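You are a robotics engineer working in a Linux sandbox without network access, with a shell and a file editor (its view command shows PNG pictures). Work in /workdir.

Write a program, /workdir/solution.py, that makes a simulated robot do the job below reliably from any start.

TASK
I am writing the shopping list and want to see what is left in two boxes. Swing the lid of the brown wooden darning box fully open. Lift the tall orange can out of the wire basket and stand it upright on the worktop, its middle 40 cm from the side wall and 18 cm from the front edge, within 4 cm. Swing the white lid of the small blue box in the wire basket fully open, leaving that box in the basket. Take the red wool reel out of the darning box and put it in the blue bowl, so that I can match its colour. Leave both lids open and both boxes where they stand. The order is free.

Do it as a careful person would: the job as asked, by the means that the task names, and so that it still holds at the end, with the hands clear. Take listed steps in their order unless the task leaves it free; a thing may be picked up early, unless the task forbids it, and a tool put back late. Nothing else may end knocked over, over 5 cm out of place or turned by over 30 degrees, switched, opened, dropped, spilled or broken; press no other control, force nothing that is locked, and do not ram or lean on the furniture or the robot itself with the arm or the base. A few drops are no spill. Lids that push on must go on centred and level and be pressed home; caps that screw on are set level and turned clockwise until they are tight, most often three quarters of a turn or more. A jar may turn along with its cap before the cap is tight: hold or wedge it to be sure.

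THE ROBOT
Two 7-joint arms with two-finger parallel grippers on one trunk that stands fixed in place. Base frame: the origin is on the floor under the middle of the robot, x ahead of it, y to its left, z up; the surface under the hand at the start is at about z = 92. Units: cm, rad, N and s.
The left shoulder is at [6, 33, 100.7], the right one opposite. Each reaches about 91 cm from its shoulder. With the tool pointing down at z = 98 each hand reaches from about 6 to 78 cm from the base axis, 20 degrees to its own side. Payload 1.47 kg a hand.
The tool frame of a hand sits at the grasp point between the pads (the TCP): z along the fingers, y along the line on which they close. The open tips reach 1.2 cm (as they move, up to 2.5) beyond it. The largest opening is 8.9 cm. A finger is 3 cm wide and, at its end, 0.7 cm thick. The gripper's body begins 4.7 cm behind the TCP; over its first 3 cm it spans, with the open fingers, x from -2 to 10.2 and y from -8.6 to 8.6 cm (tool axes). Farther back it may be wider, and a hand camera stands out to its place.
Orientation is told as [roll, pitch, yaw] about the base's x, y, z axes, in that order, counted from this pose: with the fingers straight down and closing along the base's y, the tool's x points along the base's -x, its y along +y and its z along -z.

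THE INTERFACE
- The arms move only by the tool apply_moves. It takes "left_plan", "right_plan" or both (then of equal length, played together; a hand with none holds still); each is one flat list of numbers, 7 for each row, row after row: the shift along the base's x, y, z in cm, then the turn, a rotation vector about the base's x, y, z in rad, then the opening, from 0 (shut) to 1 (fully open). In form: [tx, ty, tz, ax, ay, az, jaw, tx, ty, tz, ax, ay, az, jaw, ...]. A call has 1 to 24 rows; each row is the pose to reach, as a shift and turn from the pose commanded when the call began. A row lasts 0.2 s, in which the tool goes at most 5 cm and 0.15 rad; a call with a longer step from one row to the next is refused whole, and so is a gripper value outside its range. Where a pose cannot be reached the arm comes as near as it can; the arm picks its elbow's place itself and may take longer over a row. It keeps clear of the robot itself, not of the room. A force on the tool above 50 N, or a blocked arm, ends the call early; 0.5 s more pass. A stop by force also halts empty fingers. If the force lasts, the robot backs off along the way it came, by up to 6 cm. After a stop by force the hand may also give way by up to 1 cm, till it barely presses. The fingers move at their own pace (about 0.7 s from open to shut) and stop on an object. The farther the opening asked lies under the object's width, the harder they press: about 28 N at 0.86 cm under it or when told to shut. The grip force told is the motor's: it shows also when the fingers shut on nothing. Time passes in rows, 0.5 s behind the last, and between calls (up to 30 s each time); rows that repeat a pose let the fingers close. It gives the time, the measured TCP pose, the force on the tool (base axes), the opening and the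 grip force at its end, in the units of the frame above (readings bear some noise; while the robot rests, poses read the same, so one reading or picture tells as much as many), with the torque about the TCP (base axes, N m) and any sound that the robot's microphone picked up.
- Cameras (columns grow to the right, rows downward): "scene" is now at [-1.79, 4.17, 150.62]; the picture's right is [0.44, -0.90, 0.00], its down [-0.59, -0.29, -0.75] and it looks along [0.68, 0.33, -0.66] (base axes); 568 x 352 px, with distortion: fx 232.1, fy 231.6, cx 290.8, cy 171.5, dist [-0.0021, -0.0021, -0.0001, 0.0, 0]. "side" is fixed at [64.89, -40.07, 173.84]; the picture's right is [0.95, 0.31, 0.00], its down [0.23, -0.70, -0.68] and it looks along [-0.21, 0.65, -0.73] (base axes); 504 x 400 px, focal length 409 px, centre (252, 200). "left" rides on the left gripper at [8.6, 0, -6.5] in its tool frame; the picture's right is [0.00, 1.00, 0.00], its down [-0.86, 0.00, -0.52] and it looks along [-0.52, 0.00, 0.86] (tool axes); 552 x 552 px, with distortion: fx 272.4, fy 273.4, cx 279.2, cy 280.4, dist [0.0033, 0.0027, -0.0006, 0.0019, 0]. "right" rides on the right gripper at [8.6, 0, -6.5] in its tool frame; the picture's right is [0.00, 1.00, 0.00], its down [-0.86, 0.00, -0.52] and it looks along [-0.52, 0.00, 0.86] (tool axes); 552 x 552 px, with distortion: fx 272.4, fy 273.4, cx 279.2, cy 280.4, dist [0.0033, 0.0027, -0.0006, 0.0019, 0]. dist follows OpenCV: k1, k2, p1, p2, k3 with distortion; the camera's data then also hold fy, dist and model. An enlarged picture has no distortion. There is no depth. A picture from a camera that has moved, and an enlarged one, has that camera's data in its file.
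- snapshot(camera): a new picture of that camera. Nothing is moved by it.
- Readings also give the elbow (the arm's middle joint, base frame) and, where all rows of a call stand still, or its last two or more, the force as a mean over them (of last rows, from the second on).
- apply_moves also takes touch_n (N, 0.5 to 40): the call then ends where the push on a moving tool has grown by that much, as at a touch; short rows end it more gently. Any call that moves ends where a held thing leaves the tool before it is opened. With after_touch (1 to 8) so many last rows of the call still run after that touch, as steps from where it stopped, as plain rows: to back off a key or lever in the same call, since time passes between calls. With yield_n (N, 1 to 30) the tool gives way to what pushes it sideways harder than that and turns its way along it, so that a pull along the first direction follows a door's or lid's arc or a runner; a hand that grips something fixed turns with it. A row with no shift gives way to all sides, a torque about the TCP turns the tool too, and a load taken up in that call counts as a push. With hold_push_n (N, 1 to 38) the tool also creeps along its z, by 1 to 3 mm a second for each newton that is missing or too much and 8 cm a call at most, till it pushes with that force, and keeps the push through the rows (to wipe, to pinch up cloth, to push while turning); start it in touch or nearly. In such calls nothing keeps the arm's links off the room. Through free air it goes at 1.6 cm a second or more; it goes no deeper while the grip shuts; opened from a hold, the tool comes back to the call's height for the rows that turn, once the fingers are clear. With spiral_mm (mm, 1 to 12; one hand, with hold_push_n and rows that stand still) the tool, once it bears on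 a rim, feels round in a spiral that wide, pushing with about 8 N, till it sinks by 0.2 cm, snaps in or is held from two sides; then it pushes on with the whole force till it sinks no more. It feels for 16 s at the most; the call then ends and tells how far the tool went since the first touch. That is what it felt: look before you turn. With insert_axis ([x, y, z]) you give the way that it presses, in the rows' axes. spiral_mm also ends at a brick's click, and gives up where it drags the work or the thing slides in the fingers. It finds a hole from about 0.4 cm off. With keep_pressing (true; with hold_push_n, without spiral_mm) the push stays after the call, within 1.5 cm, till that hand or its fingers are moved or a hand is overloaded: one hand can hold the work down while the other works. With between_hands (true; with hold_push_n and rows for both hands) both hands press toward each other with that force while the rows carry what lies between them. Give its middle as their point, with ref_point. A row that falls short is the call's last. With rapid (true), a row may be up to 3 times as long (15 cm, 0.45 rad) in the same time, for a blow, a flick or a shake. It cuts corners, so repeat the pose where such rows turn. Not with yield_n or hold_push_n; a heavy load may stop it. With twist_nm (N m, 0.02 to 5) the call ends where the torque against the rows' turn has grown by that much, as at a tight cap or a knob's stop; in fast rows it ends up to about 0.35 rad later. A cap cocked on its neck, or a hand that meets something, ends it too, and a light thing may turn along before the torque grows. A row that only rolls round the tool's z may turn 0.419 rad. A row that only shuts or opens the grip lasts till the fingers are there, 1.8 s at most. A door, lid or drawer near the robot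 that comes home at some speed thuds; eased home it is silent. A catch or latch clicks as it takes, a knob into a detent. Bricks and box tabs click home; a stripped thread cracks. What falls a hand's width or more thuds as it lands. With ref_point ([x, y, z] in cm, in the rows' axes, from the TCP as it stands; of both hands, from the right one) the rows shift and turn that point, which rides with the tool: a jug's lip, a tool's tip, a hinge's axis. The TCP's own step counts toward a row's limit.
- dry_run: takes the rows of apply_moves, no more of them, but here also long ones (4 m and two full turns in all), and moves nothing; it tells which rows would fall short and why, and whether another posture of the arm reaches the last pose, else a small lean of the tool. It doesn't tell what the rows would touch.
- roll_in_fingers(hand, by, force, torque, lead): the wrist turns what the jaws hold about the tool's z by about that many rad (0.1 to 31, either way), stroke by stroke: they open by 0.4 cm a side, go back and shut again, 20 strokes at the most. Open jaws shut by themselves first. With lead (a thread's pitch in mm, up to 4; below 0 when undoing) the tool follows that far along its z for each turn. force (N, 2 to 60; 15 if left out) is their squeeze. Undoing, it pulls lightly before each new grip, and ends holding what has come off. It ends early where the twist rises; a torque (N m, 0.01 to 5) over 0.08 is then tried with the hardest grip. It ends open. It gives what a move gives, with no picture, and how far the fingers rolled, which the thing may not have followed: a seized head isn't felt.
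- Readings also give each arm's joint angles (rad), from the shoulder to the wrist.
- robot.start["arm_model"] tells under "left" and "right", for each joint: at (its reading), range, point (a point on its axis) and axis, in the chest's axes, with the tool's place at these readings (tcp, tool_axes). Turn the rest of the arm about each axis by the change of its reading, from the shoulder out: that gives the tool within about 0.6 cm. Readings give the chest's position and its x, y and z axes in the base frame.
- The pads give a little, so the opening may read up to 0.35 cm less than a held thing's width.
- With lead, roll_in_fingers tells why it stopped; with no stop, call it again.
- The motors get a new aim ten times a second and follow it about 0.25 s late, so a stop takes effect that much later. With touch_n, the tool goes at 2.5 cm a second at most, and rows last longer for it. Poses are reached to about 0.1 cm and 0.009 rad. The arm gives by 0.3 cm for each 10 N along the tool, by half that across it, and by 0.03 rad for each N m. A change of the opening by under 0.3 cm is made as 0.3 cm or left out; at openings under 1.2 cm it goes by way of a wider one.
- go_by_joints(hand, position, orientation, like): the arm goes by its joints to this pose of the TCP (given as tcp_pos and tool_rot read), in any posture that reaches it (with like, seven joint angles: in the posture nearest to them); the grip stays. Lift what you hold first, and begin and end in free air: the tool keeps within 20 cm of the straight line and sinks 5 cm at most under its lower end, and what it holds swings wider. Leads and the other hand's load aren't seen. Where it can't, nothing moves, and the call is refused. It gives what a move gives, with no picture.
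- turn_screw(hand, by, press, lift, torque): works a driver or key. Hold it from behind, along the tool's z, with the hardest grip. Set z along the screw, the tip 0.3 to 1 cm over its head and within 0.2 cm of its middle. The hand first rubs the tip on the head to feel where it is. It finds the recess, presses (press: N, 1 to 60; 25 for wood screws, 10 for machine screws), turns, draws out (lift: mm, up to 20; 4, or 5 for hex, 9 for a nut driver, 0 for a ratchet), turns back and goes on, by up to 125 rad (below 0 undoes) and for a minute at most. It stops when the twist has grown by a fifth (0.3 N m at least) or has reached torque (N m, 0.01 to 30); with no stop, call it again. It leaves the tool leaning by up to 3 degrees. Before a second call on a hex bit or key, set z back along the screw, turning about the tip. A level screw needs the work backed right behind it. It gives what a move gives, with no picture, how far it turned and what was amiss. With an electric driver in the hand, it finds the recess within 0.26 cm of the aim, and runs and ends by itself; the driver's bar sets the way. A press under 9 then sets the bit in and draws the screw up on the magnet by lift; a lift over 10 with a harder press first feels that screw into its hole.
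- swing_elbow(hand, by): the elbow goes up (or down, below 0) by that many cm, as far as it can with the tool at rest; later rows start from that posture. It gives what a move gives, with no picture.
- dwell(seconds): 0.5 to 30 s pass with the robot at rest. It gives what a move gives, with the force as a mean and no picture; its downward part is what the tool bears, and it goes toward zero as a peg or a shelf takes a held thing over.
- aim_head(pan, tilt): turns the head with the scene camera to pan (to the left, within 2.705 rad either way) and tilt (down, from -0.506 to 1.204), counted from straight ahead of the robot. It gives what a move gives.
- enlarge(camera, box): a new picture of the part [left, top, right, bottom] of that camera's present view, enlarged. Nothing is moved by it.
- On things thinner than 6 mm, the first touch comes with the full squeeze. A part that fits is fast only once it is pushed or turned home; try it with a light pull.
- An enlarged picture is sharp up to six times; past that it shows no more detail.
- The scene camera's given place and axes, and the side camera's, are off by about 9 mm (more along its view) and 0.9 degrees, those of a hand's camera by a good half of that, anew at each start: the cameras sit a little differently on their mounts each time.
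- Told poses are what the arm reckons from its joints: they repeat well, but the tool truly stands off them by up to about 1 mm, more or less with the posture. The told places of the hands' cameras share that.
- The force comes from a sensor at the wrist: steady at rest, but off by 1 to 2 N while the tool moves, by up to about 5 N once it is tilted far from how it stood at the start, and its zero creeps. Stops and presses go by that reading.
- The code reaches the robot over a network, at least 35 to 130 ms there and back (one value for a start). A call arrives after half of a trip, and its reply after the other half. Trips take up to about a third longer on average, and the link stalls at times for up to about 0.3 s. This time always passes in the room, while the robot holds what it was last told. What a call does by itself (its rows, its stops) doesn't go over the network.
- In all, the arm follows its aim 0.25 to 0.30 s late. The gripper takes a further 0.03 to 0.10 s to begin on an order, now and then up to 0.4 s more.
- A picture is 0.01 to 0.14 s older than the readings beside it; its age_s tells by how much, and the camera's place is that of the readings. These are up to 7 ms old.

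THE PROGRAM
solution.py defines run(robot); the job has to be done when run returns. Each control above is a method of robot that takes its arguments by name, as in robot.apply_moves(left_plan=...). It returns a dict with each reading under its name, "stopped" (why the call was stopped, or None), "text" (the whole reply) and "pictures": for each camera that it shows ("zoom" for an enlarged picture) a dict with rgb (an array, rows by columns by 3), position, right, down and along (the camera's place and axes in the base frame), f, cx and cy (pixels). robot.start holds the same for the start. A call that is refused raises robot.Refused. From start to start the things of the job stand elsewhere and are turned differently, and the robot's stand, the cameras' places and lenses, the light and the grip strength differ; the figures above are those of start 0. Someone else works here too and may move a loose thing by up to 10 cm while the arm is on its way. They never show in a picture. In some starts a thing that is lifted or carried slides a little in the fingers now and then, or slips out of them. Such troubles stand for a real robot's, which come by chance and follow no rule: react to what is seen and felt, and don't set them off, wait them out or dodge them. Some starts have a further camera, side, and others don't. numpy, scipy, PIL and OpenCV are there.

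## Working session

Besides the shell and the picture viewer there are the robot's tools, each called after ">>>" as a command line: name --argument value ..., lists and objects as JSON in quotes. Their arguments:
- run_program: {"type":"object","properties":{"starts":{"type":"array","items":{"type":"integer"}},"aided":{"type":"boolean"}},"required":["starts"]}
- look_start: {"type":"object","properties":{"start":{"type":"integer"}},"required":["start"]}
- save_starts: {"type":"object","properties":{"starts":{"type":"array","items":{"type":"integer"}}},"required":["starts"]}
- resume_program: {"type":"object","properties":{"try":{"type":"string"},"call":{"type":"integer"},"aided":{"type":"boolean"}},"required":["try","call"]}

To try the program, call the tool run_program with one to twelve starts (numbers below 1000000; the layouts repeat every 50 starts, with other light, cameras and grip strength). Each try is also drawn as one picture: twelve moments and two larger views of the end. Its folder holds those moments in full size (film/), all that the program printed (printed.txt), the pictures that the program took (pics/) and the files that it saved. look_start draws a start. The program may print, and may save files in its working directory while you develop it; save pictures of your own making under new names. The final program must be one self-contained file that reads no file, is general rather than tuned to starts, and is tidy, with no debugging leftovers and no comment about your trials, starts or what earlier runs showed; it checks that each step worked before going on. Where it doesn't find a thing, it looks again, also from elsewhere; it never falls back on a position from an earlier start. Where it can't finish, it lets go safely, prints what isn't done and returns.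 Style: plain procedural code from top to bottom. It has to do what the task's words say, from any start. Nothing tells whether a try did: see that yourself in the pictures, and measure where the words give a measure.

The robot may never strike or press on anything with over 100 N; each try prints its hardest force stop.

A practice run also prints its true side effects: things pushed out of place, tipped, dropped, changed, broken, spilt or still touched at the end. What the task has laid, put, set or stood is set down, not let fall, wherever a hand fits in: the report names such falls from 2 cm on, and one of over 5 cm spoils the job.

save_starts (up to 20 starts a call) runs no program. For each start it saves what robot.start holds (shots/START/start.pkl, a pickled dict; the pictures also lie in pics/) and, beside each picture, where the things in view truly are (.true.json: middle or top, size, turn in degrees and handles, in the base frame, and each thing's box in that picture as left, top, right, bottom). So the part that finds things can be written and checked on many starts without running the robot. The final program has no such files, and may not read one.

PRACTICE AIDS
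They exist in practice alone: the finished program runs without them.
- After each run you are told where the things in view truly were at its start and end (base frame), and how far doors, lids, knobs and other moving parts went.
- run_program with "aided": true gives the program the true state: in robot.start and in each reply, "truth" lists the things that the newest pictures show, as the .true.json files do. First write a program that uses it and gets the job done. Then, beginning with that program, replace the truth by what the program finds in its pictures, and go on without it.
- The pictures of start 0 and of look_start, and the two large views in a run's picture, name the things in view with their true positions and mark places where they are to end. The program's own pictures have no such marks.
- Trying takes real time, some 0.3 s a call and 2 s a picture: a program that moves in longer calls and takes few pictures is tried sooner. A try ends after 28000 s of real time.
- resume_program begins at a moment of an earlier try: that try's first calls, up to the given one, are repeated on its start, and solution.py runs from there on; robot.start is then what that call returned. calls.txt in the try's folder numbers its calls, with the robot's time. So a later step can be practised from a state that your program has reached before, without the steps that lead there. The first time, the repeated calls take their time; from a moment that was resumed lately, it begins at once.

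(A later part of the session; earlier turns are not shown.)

```bash
cd /workdir; sed -n 420,760p dev/main.py
```

```text
        return box_bodies(box, place)

    yaws = (0.0 if near is None else near[2]) + rad([-24, -12, 0, 12, 24])
    outcomes = []
    for angles in (rad([0]), rad([25, 37, 49, 61]), box['full'] - rad([0, 12, 24, 36])):
        spot = max(spots(near, 2.0), key=lambda spot: match(view, shape([*spot, yaws[2], angles[0]]), 1.5))
        guesses = grid(spot[0] + np.arange(-1, 2), spot[1] + np.arange(-1, 2), yaws, angles)
        outcomes.append(search(view, shape, guesses, [1, 1, 0.1, 0.15]))
    score, place = max(outcomes, key=lambda outcome: outcome[0] * (1.25 if outcome[1][3] > rad(80) else 1))
    if place[3] < rad(14):
        score, shut = search(view, lambda x: shape([*x, 0]), [place[:3]], [1, 1, 0.1])
        place = np.r_[shut, 0]
    return score, place, 0.33


def find_bowl(view, near):
    guesses = np.insert(spots(near, 2.0), 2, 0, axis=1)
    score, place = search(view, lambda place: [(to_base(BOWL, place), 'pale blue')], guesses, [1, 1, 0.3])
    return score, place, 0.25


def in_basket(scene, spot, margin=0.0):
    return bool((np.abs(to_thing(at(spot, 0), scene['blue box'])[:2]) < BASKET_REACH + margin).all())


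def ground(scene, spot):
    return BASKET_FLOOR if 'blue box' in scene and in_basket(scene, spot) else WORKTOP


def find_can(view, scene, near):
    """The can, standing upright, by its orange body. Close by, its button tells the distance better."""
    floor = WORKTOP if near is None else ground(scene, near)

    def shape(spot):
        return [(CAN_BUTTON + at(spot, floor), 'dark'), (CAN_BODY + at(spot, floor), 'orange')]

    score, spot = search(view, lambda spot: shape(spot)[1:], spots(near, 1.5), [1, 1], (1.0, 0.4))
    if near is None:
        return score, spot, 0.25
    return score, search(view, shape, spots(spot, 0.5, 1.5), [1, 1], (0.4, 0.12))[1], 0.4


def find_goal(view):
    """The can's place, measured from the worktop's front edge and from its dark joint with the side wall."""
    best = (0.0, None)
    for yaw in rad(np.arange(-14, 15, 2)):
        def light(xs, ys):
            points = to_base(grid(xs, ys, [WORKTOP]), (*view['eye'][:2], yaw))
            return sample(view['light'], project(view, points)).reshape(len(xs), len(ys))

        xs = np.arange(-42, -8, 0.25)
        strip = light(xs, np.arange(-11, 11, 0.5))
        step = np.nan_to_num(np.tanh((strip[4:] - strip[:-4]) / 0.3)).mean(1).clip(0)
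        strong = np.flatnonzero(step >= 0.7 * step.max())
        strong = strong[strong > strong[-1] - 6]
        front = xs[2:-2][strong].mean()
        ys = np.arange(0, 45, 0.25)
        strip = light(np.arange(front + 3, front + 27, 0.5), ys)
        valley = np.median(np.nan_to_num(np.minimum(strip[:, :-12], strip[:, 12:]) - strip[:, 6:-6]), 0)
        score = step.max() * valley.max()
        if score > best[0]:
            spot = (front + FROM_FRONT, ys[6:-6][valley.argmax()] - FROM_WALL, 0)
            best = (score, to_base(spot, (*view['eye'][:2], yaw))[:2])
    return *best, 0.2


def find(view, scene, name, near=None):
    """How surely the view shows the thing (from 1 on it does), and its place."""
    if name in BOXES:
        score, place, needed = find_box(view, BOXES[name], near)
    elif name == 'bowl':
        score, place, needed = find_bowl(view, near)
    elif name == 'can':
        score, place, needed = find_can(view, scene, near)
    else:
        score, place, needed = find_goal(view)
    return score / needed, place


def seek(robot, scene, name):
    """Looks for a thing from one lookout after the other."""
    rise(robot)
    for lookout in LOOKOUTS:
        travel(robot, lookout, LOOK_DOWN)
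        sure, place = find(look(robot), scene, name)
        if sure >= 1:
            scene[name] = place
            return
    raise Trouble(f'the {name} is not to be seen')


def where(robot, scene, name):
    if name not in scene:
        seek(robot, scene, name)
    return scene[name]


def can_yaw(scene, spot):
    """The way the hand points at the can: between its neighbours in the basket, else across the arm,
    but always so that the wrist passes the corner of the darning box's open lid."""
    yaw = scene['blue box'][2] + rad(45) if in_basket(scene, spot, CAN_RADIUS) else rad(58)
    if 'darning box' in scene:
        x, y = spot[:2] - to_base((11.6, 12, 0), scene['darning box'])[:2]
        yaw = min(yaw, np.arctan2(abs(y), x) - np.arcsin(min(10 / np.hypot(x, y), 0.9)))
    return yaw


def viewpoint(scene, name):
    place = scene[name]
    if name == 'darning box':
        return to_base((-3, 0, 121), place), pitched(place[2], rad(59))
    if name == 'blue box':
        return to_base((-6.3, -2, 114.5), place), pitched(place[2], rad(50))
    if name == 'bowl':
        return at(place, 112) + (-4, 3, 0), pitched(rad(45), rad(65))
    yaw = can_yaw(scene, place)
    return at(place, 114) - 14.5 * heading(yaw), pitched(yaw, rad(30))


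def inspect(robot, scene, name):
    """Measures a thing afresh from close by, following it if it has been moved; gives the view."""
    for _ in range(4):
        expected = where(robot, scene, name)
        place, turn = viewpoint(scene, name)
        if apart(place, pose()[0]) > 16:
            rise(robot)
            travel(robot, at(place, max(place[2], 122)) - 3 * heading(0), turn)
        travel(robot, place, turn)
        grip(robot, WIDE)
        view = look(robot)
        sure, scene[name] = find(view, scene, name, expected)
        if sure < 1:
            del scene[name]
        elif apart(scene[name], expected) < 2.5:
            return view
    raise Trouble(f'the {name} cannot be measured')


def survey(robot):
    """Puts the right arm aside, calibrates the left hand's camera and finds the things roughly."""
    NOW.update(robot.start, asked=None)
    grip(robot, WIDE)
    move(robot, [(np.array([32.0, -25.0, 128.0]), FINGERS_DOWN)], step=4, hand='right')
    pictures = [snapshot(robot)]
    for lookout in LOOKOUTS[:3]:
        travel(robot, lookout, LOOK_DOWN)
        pictures.append(snapshot(robot))
    NOW['offset'] = calibrate(pictures)
    worktop_colour = np.median(pictures[2]['rgb'][170:400, 150:400].reshape(-1, 3), 0)
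    NOW['gains'] = (worktop_colour.mean() / worktop_colour).astype('f4')
    corner, left, middle = map(develop, pictures[1:])
    scene = {}
    for name, view in (('goal', corner), ('blue box', left), ('can', left), ('darning box', middle), ('bowl', middle)):
        sure, place = find(view, scene, name)
        if sure >= 1:
            scene[name] = place
    return scene


# ---------------------------------------------------------------- the lids

FORK = 4.2  # the opening with which the fingers straddle a lid's edge


def fork_pose(box, place, pitch, angle, reach, above):
    """The pose with the lower fingertip at reach from the hinge and above the lid's underside."""
    turn = about_z(place[2]) @ aim((np.cos(pitch), 0, -np.sin(pitch)), (0, -1, 0))
    tip = to_base(about_y(angle) @ (-reach, box['finger_y'], above) + box['hinge'], place)
    return tip - turn[:, 2] * tip_reach(FORK) - turn[:, 1] * FORK / 2, turn


def swing_lid(robot, box, place):
    """Puts a fingertip under the lid's edge and leads it round the hinge to its stop."""
    length, first, last = box['length'], max(place[3], 0), box['full'] + box['overrun']
    for pitch in rad([50, 43, 36, 30]):
        farthest, turn = fork_pose(box, place, pitch, last, length - 1.6, -0.2)
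        if posture(farthest + (1.5, 0, 1.5), turn) is not None:
            break

    def inset(angle):
        return np.interp(angle, rad([10, 25]), [0.65, 1.6])

    before, turn = fork_pose(box, place, pitch, first, length + 1.3, -1.5)
    travel(robot, before + 7.5 * UP - heading(place[2]), turn)
    grip(robot, FORK)
    go(robot, [(before, turn)], step=2.5)
    go(robot, [fork_pose(box, place, pitch, first, length - inset(first), -1.5)], step=1.0)
    move(robot, [fork_pose(box, place, pitch, angle, length - inset(angle),
                           -0.2 - max(0, np.tan(pitch - angle)) * inset(angle))
                 for angle in np.linspace(min(first + rad(3), last), last, 22)], step=1.5)
    here, turn = pose()
    go(robot, [(here - 3 * turn[:, 2], turn), (here - 9 * turn[:, 2] + UP, turn)], step=2.0)


def open_lid(robot, scene, name):
    box = BOXES[name]
    for swings in range(4):
        inspect(robot, scene, name)
        if scene[name][3] > box['full'] - rad(4):
            return
        if swings < 3:
            swing_lid(robot, box, scene[name])
    raise Trouble('the lid does not stay fully open')


def open_darning_box(robot, scene):
    open_lid(robot, scene, 'darning box')


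def open_blue_box(robot, scene):
    where(robot, scene, 'blue box')
    if 'can' in scene and in_basket(scene, scene['can']):
        raise Trouble('the can is in the way of the lid')
    open_lid(robot, scene, 'blue box')


# ---------------------------------------------------------------- the reel
# A reel is told by the middle of its top face.

def find_reels(view, guesses, floor, needed):
    def shape(spot):
        return [(ring(REEL_RADIUS, floor + REEL_HEIGHT, 16) + at(spot, 0), 'card')]

    scores, reels = np.array([match(view, shape(spot), 0.4) for spot in guesses]), []
    while scores.max() > 0.7 * needed:
        score, spot = refine(view, shape, guesses[scores.argmax()], [1, 1], (0.3, 0.12))
        scores[scores.argmax()] = -1
        if score > needed and all(apart(spot, reel) > 4 for reel in reels):
            reels.append(at(spot, floor + REEL_HEIGHT))
            scores[apart(guesses, spot) < 4] = -1
    return np.array(reels).reshape(-1, 3)


def in_darning_box(scene, points):
    return (np.abs(to_thing(points, scene['darning box'])[..., :2]) < DARNING_INSIDE).all(-1)


def reels_in_box(view, scene):
    x, y = DARNING_INSIDE - 2.2
    guesses = to_base(grid(np.arange(-x, x + 0.1, 0.6), np.arange(-y, y + 0.1, 0.6), [0]), scene['darning box'])
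    return find_reels(view, guesses[:, :2], DARNING_FLOOR, 0.2)


def redness(view, reel, neighbours):
    """How red the wool is that shows under the reel's top face; -1 where too little of it does."""
    wool = np.vstack([ring(WOOL_RADIUS, z, 72) for z in np.arange(-1.25, -0.3, 0.1)])
    toward = (view['eye'] - reel)[:2] / apart(view['eye'], reel)
    wool = wool[wool[:, :2] @ toward > 0.6 * WOOL_RADIUS] + reel
    rays = view['eye'] - wool
    over_tops = wool + rays * (reel[2] - wool[:, 2:]) / rays[:, 2:]
    wool = wool[apart(over_tops[:, None], np.vstack([reel, *neighbours])).min(1) > REEL_RADIUS + 0.2]
    colours = sample(cv2.GaussianBlur(view['rgb'], (0, 0), 1), project(view, wool)) if len(wool) else wool
    colours = colours[np.isfinite(colours).all(1)]
    if len(colours) < 20:
        return -1.0
    r, g, b = np.log(np.median(colours, 0) + 0.3)
    return r - g - abs(g - b) / 2


def shows_red(view, reel):
    """Whether the lifted reel has red wool anywhere on its side."""
    side = np.vstack([ring(WOOL_RADIUS, z, 72) for z in np.arange(-2, 0.5, 0.1)])
    side = side[side[:, :2] @ (view['eye'] - reel)[:2] > 0] + reel
    return np.nanpercentile(sample(view['red'], project(view, side)), 93) > 0.4


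def choose_reel(robot, scene, not_red):
    """The reddest reel in the darning box. Wool shows only at a slant, so it looks from both ends."""
    view = inspect(robot, scene, 'darning box')
    place = scene['darning box']
    reels = reels_in_box(look_closer(robot, view, to_base(BOXES['darning box']['body'], place)), scene)
    reds = np.full(len(reels), -1.0)
    for side in (1, -1):
        travel(robot, to_base((-3, 0, 107), place), about_z(place[2]) @ aim((0.1, -0.1 * side, -1), (0.3, side, 0)))
        view = look_closer(robot, look(robot), to_base(grid((-7, 7), (0, -11.5 * side), (93.3,)), place))
        seen = reels_in_box(view, scene)
        for reel in seen:
            reels[apart(reels, reel) < 0.8] = reel
        for i, reel in enumerate(reels):
            if side * to_thing(reel, place)[1] < 0.5:
                reds[i] = max(reds[i], redness(view, reel, reels))
    for i in np.argsort(-reds):
        if reds[i] > 0.6 and all(apart(reels[i], other) > 2 for other in not_red):
            return reels[i]
    raise Trouble('no red reel is to be seen in the darning box')


def grasp_clearances(scene, reel, neighbours):
    """Ways to take a reel from above (turn, fingertips' middle), and the room that each leaves."""
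    place, box = scene['darning box'], BOXES['darning box']
    ways = grid(rad(np.arange(-100, 101, 5)), rad([0, -3, 3, -6, 6]), (0, -0.4, 0.4))
    turns = (Rotation.from_euler('ZX', ways[:, :2] + (place[2], np.pi))).as_matrix()
    tips = reel - REEL_BITE * UP + turns[:, :, 0] * ways[:, 2:]

    def hand(points):
        return np.einsum('wij,pj->wpi', turns, points) + tips[:, None]

    knuckles = to_thing(hand(KNUCKLES), place)
    outside = (np.abs(knuckles[..., :2]) - DARNING_INSIDE).max(-1)
    from_wall = -outside if in_darning_box(scene, reel) else outside - DARNING_WALL
    room = np.maximum(from_wall, knuckles[..., 2] - DARNING_RIM).min(1)
    body = (to_thing(hand(HAND_BODY), place) - box['hinge']) @ about_y(place[3])
    room = np.minimum(room, np.maximum(-body[..., 2] - 0.8, np.abs(body[..., 1]) - 12.6).min(1))
    fingers = hand(FINGERTIPS)
    round_things = [(other, REEL_RADIUS) for other in neighbours] + [(at(scene['bowl'], BOWL_RIM), BOWL_RADIUS)]
    for top, radius in round_things:
        gaps = np.where(fingers[..., 2] > top[2] + 0.1, np.inf, apart(fingers, top) - radius)
        room = np.minimum(room, gaps.min(1))
    return turns, tips, np.minimum(room, 0.8) - 0.1 * np.abs(ways[:, 1]) - 0.02 * np.abs(ways[:, 2])


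def plan_grasp(scene, reel, neighbours):
    """The roomiest grasp that the arm can reach: its room, TCP and turn."""
    turns, tips, rooms = grasp_clearances(scene, reel, neighbours)
    for i in np.argsort(-rooms)[:40]:
        tcp = tips[i] - turns[i][:, 2] * tip_reach(REEL_OPENING)
        if posture(tcp, turns[i]) is not None:
            return rooms[i], tcp, turns[i]
    raise Trouble('the reel is out of reach')


def roomier_spot(scene, reel, neighbours):
    """Where the reel, slid a little along the floor, would leave the fingers most room."""
    best = (-np.inf, reel)
    for spot in np.insert(spots(reel, 0.2, 2.6), 2, reel[2], axis=1):
        free = all(apart(spot, other) > 2 * REEL_RADIUS - 0.03 for other in neighbours)
        if free and in_darning_box(scene, spot + ring(REEL_RADIUS, 0)).all():
            room = grasp_clearances(scene, spot, neighbours)[2].max() - 0.01 * apart(spot, reel)
            best = max(best, (room, spot), key=lambda choice: choice[0])
    return best[1]


def slide_reel(robot, reel, spot, turn):
    """Presses the shut fingertips on the reel and draws it along the floor."""
    way, upright = spot - reel, aim(-UP, turn[:, 0])
    start = reel + 0.5 * way / np.linalg.norm(way) + (tip_reach(0) + 0.3) * UP
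    go(robot, [(start + 7 * UP, upright)])
    grip(robot, 0)
    go(robot, [(start, upright)], step=2)
    NOW.update(robot.apply_moves(left_plan=[0.0] * 49, hold_push_n=4))
    x, y = way[:2] * (1 + 0.4 / np.linalg.norm(way))
```

```bash
cd /workdir; sed -n 760,1100p dev/main.py; echo ------; cat dev/drop.py; echo -----; cat dev/trace.py; echo ----; cat dev/rp.py; cat dev/mk.sh
```

```text
    x, y = way[:2] * (1 + 0.4 / np.linalg.norm(way))
    plan = [float(value) for part in [*np.linspace(0.1, 1, 10), 1, 1] for value in (x * part, y * part, 0, 0, 0, 0, 0)]
    NOW.update(robot.apply_moves(left_plan=plan, hold_push_n=4))
    shift(robot, 7 * UP)


def measure_reel(robot, scene, reel):
    """Looks at a reel from close above; gives it and its neighbours, or None if it is not there."""
    place = scene['darning box']
    yaw = place[2] + np.copysign(rad(50), to_thing(reel, place)[1])
    travel(robot, at(reel, 106) - 4.7 * heading(yaw), pitched(yaw, rad(65)))
    grip(robot, WIDE)
    view = look(robot)
    if in_darning_box(scene, reel):
        def shape(x):
            return box_bodies(BOXES['darning box'], [*x, *place[2:]])

        score, middle = refine(view, shape, place[:2], [1, 1], (0.4, 0.12))
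        if score < 0.1 or apart(middle, place) > 1:
            return None
        scene['darning box'] = np.r_[middle, place[2:]]
        reels = reels_in_box(view, scene)
    else:
        reels = find_reels(view, spots(reel, 0.6, 4), reel[2] - REEL_HEIGHT, 0.2)
    if not len(reels) or apart(reels, reel).min() > 2.4:
        return None
    i = apart(reels, reel).argmin()
    return reels[i], np.delete(reels, i, 0)


def take_reel(robot, scene, reel):
    """Grips the reel, sliding it to a roomier spot first if need be; gives it in the tool frame."""
    for slides in range(4):
        seen = measure_reel(robot, scene, reel)
        if seen is None:
            return None
        reel, neighbours = seen
        room, tcp, turn = plan_grasp(scene, reel, neighbours)
        if room > 0.02 or slides == 3 or not in_darning_box(scene, reel):
            break
        spot = roomier_spot(scene, reel, neighbours)
        room_there, _, turn_there = plan_grasp(scene, spot, neighbours)
        if room_there < max(room + 0.05, -0.3):
            break
        slide_reel(robot, reel, spot, turn_there)
        reel = (reel + spot) / 2
    if room < -0.3:
        raise Trouble('there is no room for the fingers round the reel')
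    go(robot, [(tcp - 7 * turn[:, 2], turn)])
    grip(robot, REEL_OPENING)
    go(robot, [(tcp - 2 * turn[:, 2], turn)], step=2)
    move(robot, [(tcp, turn)], step=0.4, touch_n=4)
    if pose()[0][2] < tcp[2] + 0.6:
        grip(robot, 2 * REEL_RADIUS - 1.2)
    if holding():
        return (reel - pose()[0]) @ turn
    grip(robot, REEL_OPENING)
    shift(robot, -8 * turn[:, 2], step=2)
    return None


def carry_reel(robot, held, top, turn, step=3.0):
    """Brings the held reel's top to a place and tells whether it is still in the fingers."""
    arrived = move(robot, [(top - turn @ held, turn)], step)
    if holding() and not arrived:
        raise Trouble(NOW['stopped'] or 'the arm cannot reach the place')
    return holding()


def put_reel_down(robot, held, top, turn):
    if carry_reel(robot, held, top + 1.3 * UP, turn, step=2):
        set_down(robot, 1.8, REEL_OPENING + 0.3)


def reel_to_bowl(robot, scene, held, not_red):
    """Lifts the gripped reel and sets it in the bowl; one that turns out not to be red goes back."""
    here, turn = pose()
    reel, place = here + turn @ held, scene['darning box']
    over_box, over_bowl = DARNING_RIM + 1 + REEL_HEIGHT, BOWL_RIM + 1.2 + REEL_HEIGHT
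    lifted = reel - 3 * turn[:, 2]
    if not all(carry_reel(robot, held, top, turn, step=1.5) for top in (lifted, at(lifted, over_box))):
        return
    if not shows_red(look(robot), at(lifted, over_box)):
        not_red.append(reel)
        if carry_reel(robot, held, lifted, turn):
            put_reel_down(robot, held, reel, turn)
        return
    side = np.sign(to_thing(at(scene['bowl'], 0), place)[1])
    way_out = [to_base((-1.5, 8 * side, over_box), place)] if in_darning_box(scene, reel) else []
    if not all(carry_reel(robot, held, top, turn) for top in [*way_out, to_base((-2, 21 * side, over_box), place)]):
        return
    turn = about_z(place[2] + side * rad(60) - np.arctan2(turn[1, 0], turn[0, 0])) @ turn
    for offset, height in (((-8, 2 * side, 0), over_box), ((0, 0, 0), over_bowl)):
        for _ in range(3):
            expected = scene['bowl']
            if not carry_reel(robot, held, at(expected, height) + about_z(place[2]) @ offset, turn):
                return
            sure, found = find(look(robot), scene, 'bowl', expected)
            if sure >= 1:
                scene['bowl'] = found
                if apart(found, expected) < 2:
                    break
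            else:
                height += 5
        else:
            raise Trouble('the bowl is not where it was')
    if carry_reel(robot, held, at(scene['bowl'], over_bowl), turn):
        put_reel_down(robot, held, at(scene['bowl'], BOWL_FLOOR + REEL_HEIGHT), turn)


def reel_is_in_bowl(robot, scene):
    view = inspect(robot, scene, 'bowl')
    return any(apart(reel, scene['bowl']) < 3.8
               for reel in find_reels(view, spots(scene['bowl'], 0.6, 3.1), BOWL_FLOOR, 0.3))


def find_stray_reel(robot, scene, near):
    """A reel on the worktop round the place where the hand lost one, or None."""
    rise(robot, 118)
    travel(robot, at(near, 118) - 8 * heading(0), LOOK_DOWN)
    guesses = spots(near, 0.7, 18)
    guesses = guesses[~in_darning_box(scene, np.insert(guesses, 2, 0, axis=1))]
    reels = find_reels(look(robot), guesses, WORKTOP, 0.35)
    return min(reels, key=lambda reel: apart(reel, near), default=None)


def move_red_reel(robot, scene):
    where(robot, scene, 'bowl')
    if where(robot, scene, 'darning box')[3] < rad(90):
        raise Trouble('the darning box is not open')
    not_red, stray = [], None
    for _ in range(6):
        held = take_reel(robot, scene, choose_reel(robot, scene, not_red) if stray is None else stray)
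        if held is not None:
            reel_to_bowl(robot, scene, held, not_red)
        let_go_at = pose()[0]
        grip(robot, REEL_OPENING + 0.3)
        rise(robot, 107)
        if held is not None and reel_is_in_bowl(robot, scene):
            return
        stray = find_stray_reel(robot, scene, let_go_at)
    raise Trouble('the reel does not get into the bowl')


# ---------------------------------------------------------------- the can

def measure_slide(robot):
    """How far the can has slid in the fingers (ahead, to the left, down), by its button; None if it isn't seen."""
    view, (tcp, turn) = look(robot), pose()
    axes = about_z(np.arctan2(turn[1, 2], turn[0, 2])) * (1, 1, -1)

    def shape(slide):
        return [(CAN_BUTTON + tcp + axes @ (slide + (0.2, 0, CAN_GRIP)), 'dark')]

    guesses = grid(np.arange(-1.75, 2.3, 0.25), [0], np.arange(-1, 6.5, 0.25))
    score, slide = search(view, shape, guesses, [1, 0.5, 1], (0.2, 0.1))
    return slide if score > 0.45 else None


def take_can(robot, scene):
    """Closes the fingers on the can from the side; False if it has been moved or the grip has missed."""
    expected = scene['can']
    yaw = can_yaw(scene, expected)
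    turn, height = pitched(yaw, CAN_PITCH), ground(scene, expected) + CAN_GRIP
    go(robot, [(at(expected, height + 0.5) - 7.5 * heading(yaw), turn)])
    sure, spot = find(look(robot), scene, 'can', expected)
    if sure < 1 or apart(spot, expected) > 1.5:
        return False
    go(robot, [(at(expected, height) - 0.2 * heading(yaw), turn)], step=1.5)
    grip(robot, 0)
    return abs(NOW['left_opening'] - 2 * CAN_RADIUS) < 0.5


def can_route(scene):
    """Short steps for the can's foot: over the basket's rim, then low along the worktop to the goal."""
    start, goal, box = scene['can'], scene['goal'], scene['blue box']
    corners = [at(start, 0)]
    if in_basket(scene, start, CAN_RADIUS):
        corners.append(to_base((to_thing(corners[0], box)[0], -BASKET_REACH[1] - CAN_RADIUS - 1.2, 0), box))
    if corners[-1][0] > goal[0] + 5:
        corners.append(to_base((to_thing(at(goal, 0), box)[0], to_thing(corners[-1], box)[1], 0), box))
    corners.append(at(goal, 0))

    def height(spot):
        near_bowl = 'bowl' in scene and apart(spot, scene['bowl']) < BOWL_RADIUS + CAN_RADIUS + 1
        return BASKET_RIM + 1.2 if near_bowl or in_basket(scene, spot, CAN_RADIUS + 1) else WORKTOP + 1.5

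    route = [at(start, ground(scene, start))]
    for one, other in zip(corners, corners[1:]):
        length = 2.0 if in_basket(scene, one) else 2.6
        for spot in np.linspace(one, other, int(apart(one, other) / length) + 2)[1:]:
            level = max(height(route[-1]), height(spot))
            if level != route[-1][2]:
                route.append(at(route[-1], level))
            route.append(at(spot, level))
    return route[1:]


def carry_can(robot, scene):
    """Carries the can along its route and watches it in the fingers. After a slide it stops where the
    can may be set down; over the basket's rim or the bowl it makes up for the slide and goes on."""
    start, slide = scene['can'], np.zeros(3)
    for foot in can_route(scene):
        scene['can'], yaw = foot[:2], can_yaw(scene, foot)
        tcp = foot + (CAN_GRIP + slide[2]) * UP - (0.2 + slide[0]) * heading(yaw)
        if not move(robot, [(tcp, pitched(yaw, CAN_PITCH))], step=1.5) or not holding():
            return
        seen = measure_slide(robot)
        if seen is None or seen[2] > slide[2] + 2.2:
            return
        if np.linalg.norm(seen) > 0.9:
            if foot[2] < BASKET_RIM or apart(foot, start) < 0.1:
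                return
            shift(robot, max(seen[2] - slide[2], 0) * UP, step=1.5)
            slide = seen


def stand_can(robot, scene):
    where(robot, scene, 'goal')
    where(robot, scene, 'blue box')
    for tries in range(9):
        inspect(robot, scene, 'can')
        if apart(scene['can'], scene['goal']) < 2.0:
            return
        if tries == 8:
            break
        if take_can(robot, scene):
            carry_can(robot, scene)
        if holding():
            set_down(robot, 7, 6.0)
        grip(robot, 7.5)
        shift(robot, -8 * pose()[1][:, 2], step=2)
    raise Trouble('the can does not get to its place')


# ---------------------------------------------------------------- the job

def run(robot):
    steps = [('the darning box is not fully open', open_darning_box),
             ('the red reel is not in the bowl', move_red_reel),
             ('the orange can is not at its place', stand_can),
             ('the blue box is not fully open', open_blue_box),
             ('the darning box is not fully open', open_darning_box)]
    try:
        scene = survey(robot)
    except (Trouble, robot.Refused) as why:
        print('Not done: all of the job:', why)
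        return
    undone = {}
    for lack, step in steps:
        try:
            step(robot, scene)
            undone.pop(lack, None)
        except (Trouble, robot.Refused) as why:
            undone[lack] = why
            withdraw(robot)
    rise(robot, 126)
    for lack, why in undone.items():
        print(f'Not done: {lack}: {why}')
    if not undone:
        print('Done.')
------


def _drop():
    import os
    g = globals(); real = g['reel_to_bowl']; state = {'n': 0}
    SPOTS = [(-1.8, -4.5), (-1.6, 0.3), (0.2, 2.5), (-1.5, 7), (-1.6, 11.6), (-2, 18)]
    def patched(robot, scene, held, not_red):
        state['n'] += 1
        if state['n'] > 1: return real(robot, scene, held, not_red)
        k = int(round((scene['darning box'][0] - 36.5) / 5)) if False else PICK(scene)
        here, turn = pose(); reel = here + turn @ held; lifted = reel - 3 * turn[:, 2]
        for top in (lifted, at(lifted, 101.6), to_base((*SPOTS[k], 101.6), scene['darning box'])): carry_reel(robot, held, top, turn)
        asked = NOW['asked']; grip(robot, 5.6); grip(robot, asked); print('DROP', k, SPOTS[k], os.getcwd())
    def PICK(scene):
        L = np.array([(57, 7), (52, 0.5), (47, 9.4), (43, 13), (57, -1.7), (41.1, 3)])
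        return int(apart(L, scene['darning box']).argmin())
    g['reel_to_bowl'] = patched
    g['stand_can'] = g['open_blue_box'] = lambda *a: None
_drop()
-----


def _trace():
    import functools, time
    np.set_printoptions(precision=2, suppress=True, linewidth=200)
    out = open('trace.txt', 'w'); g = globals()
    def short(v):
        if isinstance(v, dict): return ''
        if isinstance(v, (tuple, list)): return '(' + ' '.join(short(a) for a in v[:8]) + ')'
        if isinstance(v, np.ndarray): return str(np.round(v[:, 2] if v.shape == (3, 3) else v, 2).tolist()) if v.size < 30 else str(v.shape)
        if isinstance(v, (float, np.floating)): return '%.2f' % v
        return str(v) if isinstance(v, (str, int, bool, np.bool_, type(None))) else ''
    def wrap(name):
        f = g[name]
        def w(*a, **k):
            t0 = time.process_time(); r = f(*a, **k); dt = time.process_time() - t0
            if name == 'move': line = 'move %s -> %s %s F %s w %s %s' % (short(a[1][-1][0]), r, (NOW['stopped'] or '')[:70], NOW['left_ft_force'], NOW['left_opening'], NOW.get('sound', ''))
            elif name == 'travel': line = 'travel %s err %.2f q %s elbow %s' % (short(a[1]), np.linalg.norm(pose()[0] - a[1]), np.round(NOW['left_joint angles'], 1), np.round(NOW['left_elbow']))
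            elif name == 'snapshot': line = 'snapshot'
            elif name in ('redness', 'plan_grasp', 'roomier_spot'): line = '%s %s -> %s' % (name, short(a[1]), short(r))
            else: line = '%s %s -> %s' % (name, ' '.join(short(v) for v in a if isinstance(v, str)), short(r))
            print('%.1f' % NOW['time_s'], line, '(%.1fs)' % dt if dt > 1 else '', file=out, flush=True); return r
        g[name] = w
    for n in 'move travel calibrate find find_reels redness plan_grasp roomier_spot measure_slide take_reel take_can choose_reel'.split():
        if n in g: wrap(n)
_trace()
----
from main import *
import main, json, glob, os, re
from PIL import Image
np.set_printoptions(precision=2, suppress=True, linewidth=200)
def pics(run):
    o=[]
    for j in sorted(glob.glob(f'/workdir/runs/{run}/pics/*.json')):
        b=os.path.basename(j)
        if b.startswith('000') or '.true' in b: continue
        p=json.load(open(j)); p['rgb']=np.array(Image.open(j[:-5]+'.png').convert('RGB')); p['name']=b[:-5]; o.append(p)
    return o
def setup(run):
    P=pics(run); k=int(run[:3]>'018'); NOW['offset']=calibrate(P[:3+k]); w=np.median(P[1+k]['rgb'][170:400,150:400].reshape(-1,3),0); NOW['gains']=(w.mean()/w).astype('f4')
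    return P
def draw(view,bodies,img=None,col=(0,255,0)):
    img=np.clip(view['rgb'],0,255).astype('u1').copy() if img is None else img
    for pts,_ in bodies:
        h=cv2.convexHull(project(view,pts).astype('f4'))[:,0]
        cv2.polylines(img,[np.round(h*16).astype('i4')],True,col,1,cv2.LINE_AA,4)
    return img
def save(imgs,cols=3,size=None):
    if size: imgs=[cv2.resize(i,(size,size),interpolation=cv2.INTER_AREA) for i in imgs]
    imgs=list(imgs)
    while len(imgs)%cols: imgs.append(np.zeros_like(imgs[0]))
    Image.fromarray(np.vstack([np.hstack(imgs[i:i+cols]) for i in range(0,len(imgs),cols)])).save('/workdir/dev/m.png')
cd /workdir; cat dev/main.py dev/trace.py "$@" > solution.py; python -m pyflakes dev/main.py 2>/dev/null; python -m py_compile solution.py
```

```bash
cd /workdir; sh dev/mk.sh; ls runs | tail -8; cat dev/ts.py
```

```text
019_start81
019_start82
020_start10
020_start13
020_start15
020_start19
020_start3
020_start30
import sys,glob,re,os
for d in sorted(glob.glob('/workdir/runs/%s_start*'%sys.argv[1])):
    L=open(d+'/trace.txt').read().split('\n')
    holds=[float(re.search(r'([-\d.]+)\]',l).group(1)) if '[' in l else -9 for l in L if 'measure_slide' in l]
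    n=lambda k:sum(k in l for l in L)
    sure={}
    for l in L:
        m=re.search(r' find (.*) -> \((-?[\d.]+)',l)
        if m: sure[m.group(1)]=min(sure.get(m.group(1),9),float(m.group(2)))
    red=[re.search(r'-> (\S+)',l).group(1) for l in L if 'redness' in l and '94.1]' not in l]
    rooms=[re.search(r'-> \((\S+)',L[i]).group(1) for i in range(1,len(L)) if 'plan_grasp' in L[i] and 'find_reels' in L[i-1]]
    print(os.path.basename(d),L[-2].split()[0],'hold',min(holds,default=0),max(holds,default=0),'take_can',n('take_can'),'take_reel',n('take_reel'),'rooms',rooms,'red',red,'falses',n('-> False'),'sure',list(sure.values()),open(d+'/printed.txt').read().strip()[-100:])
```

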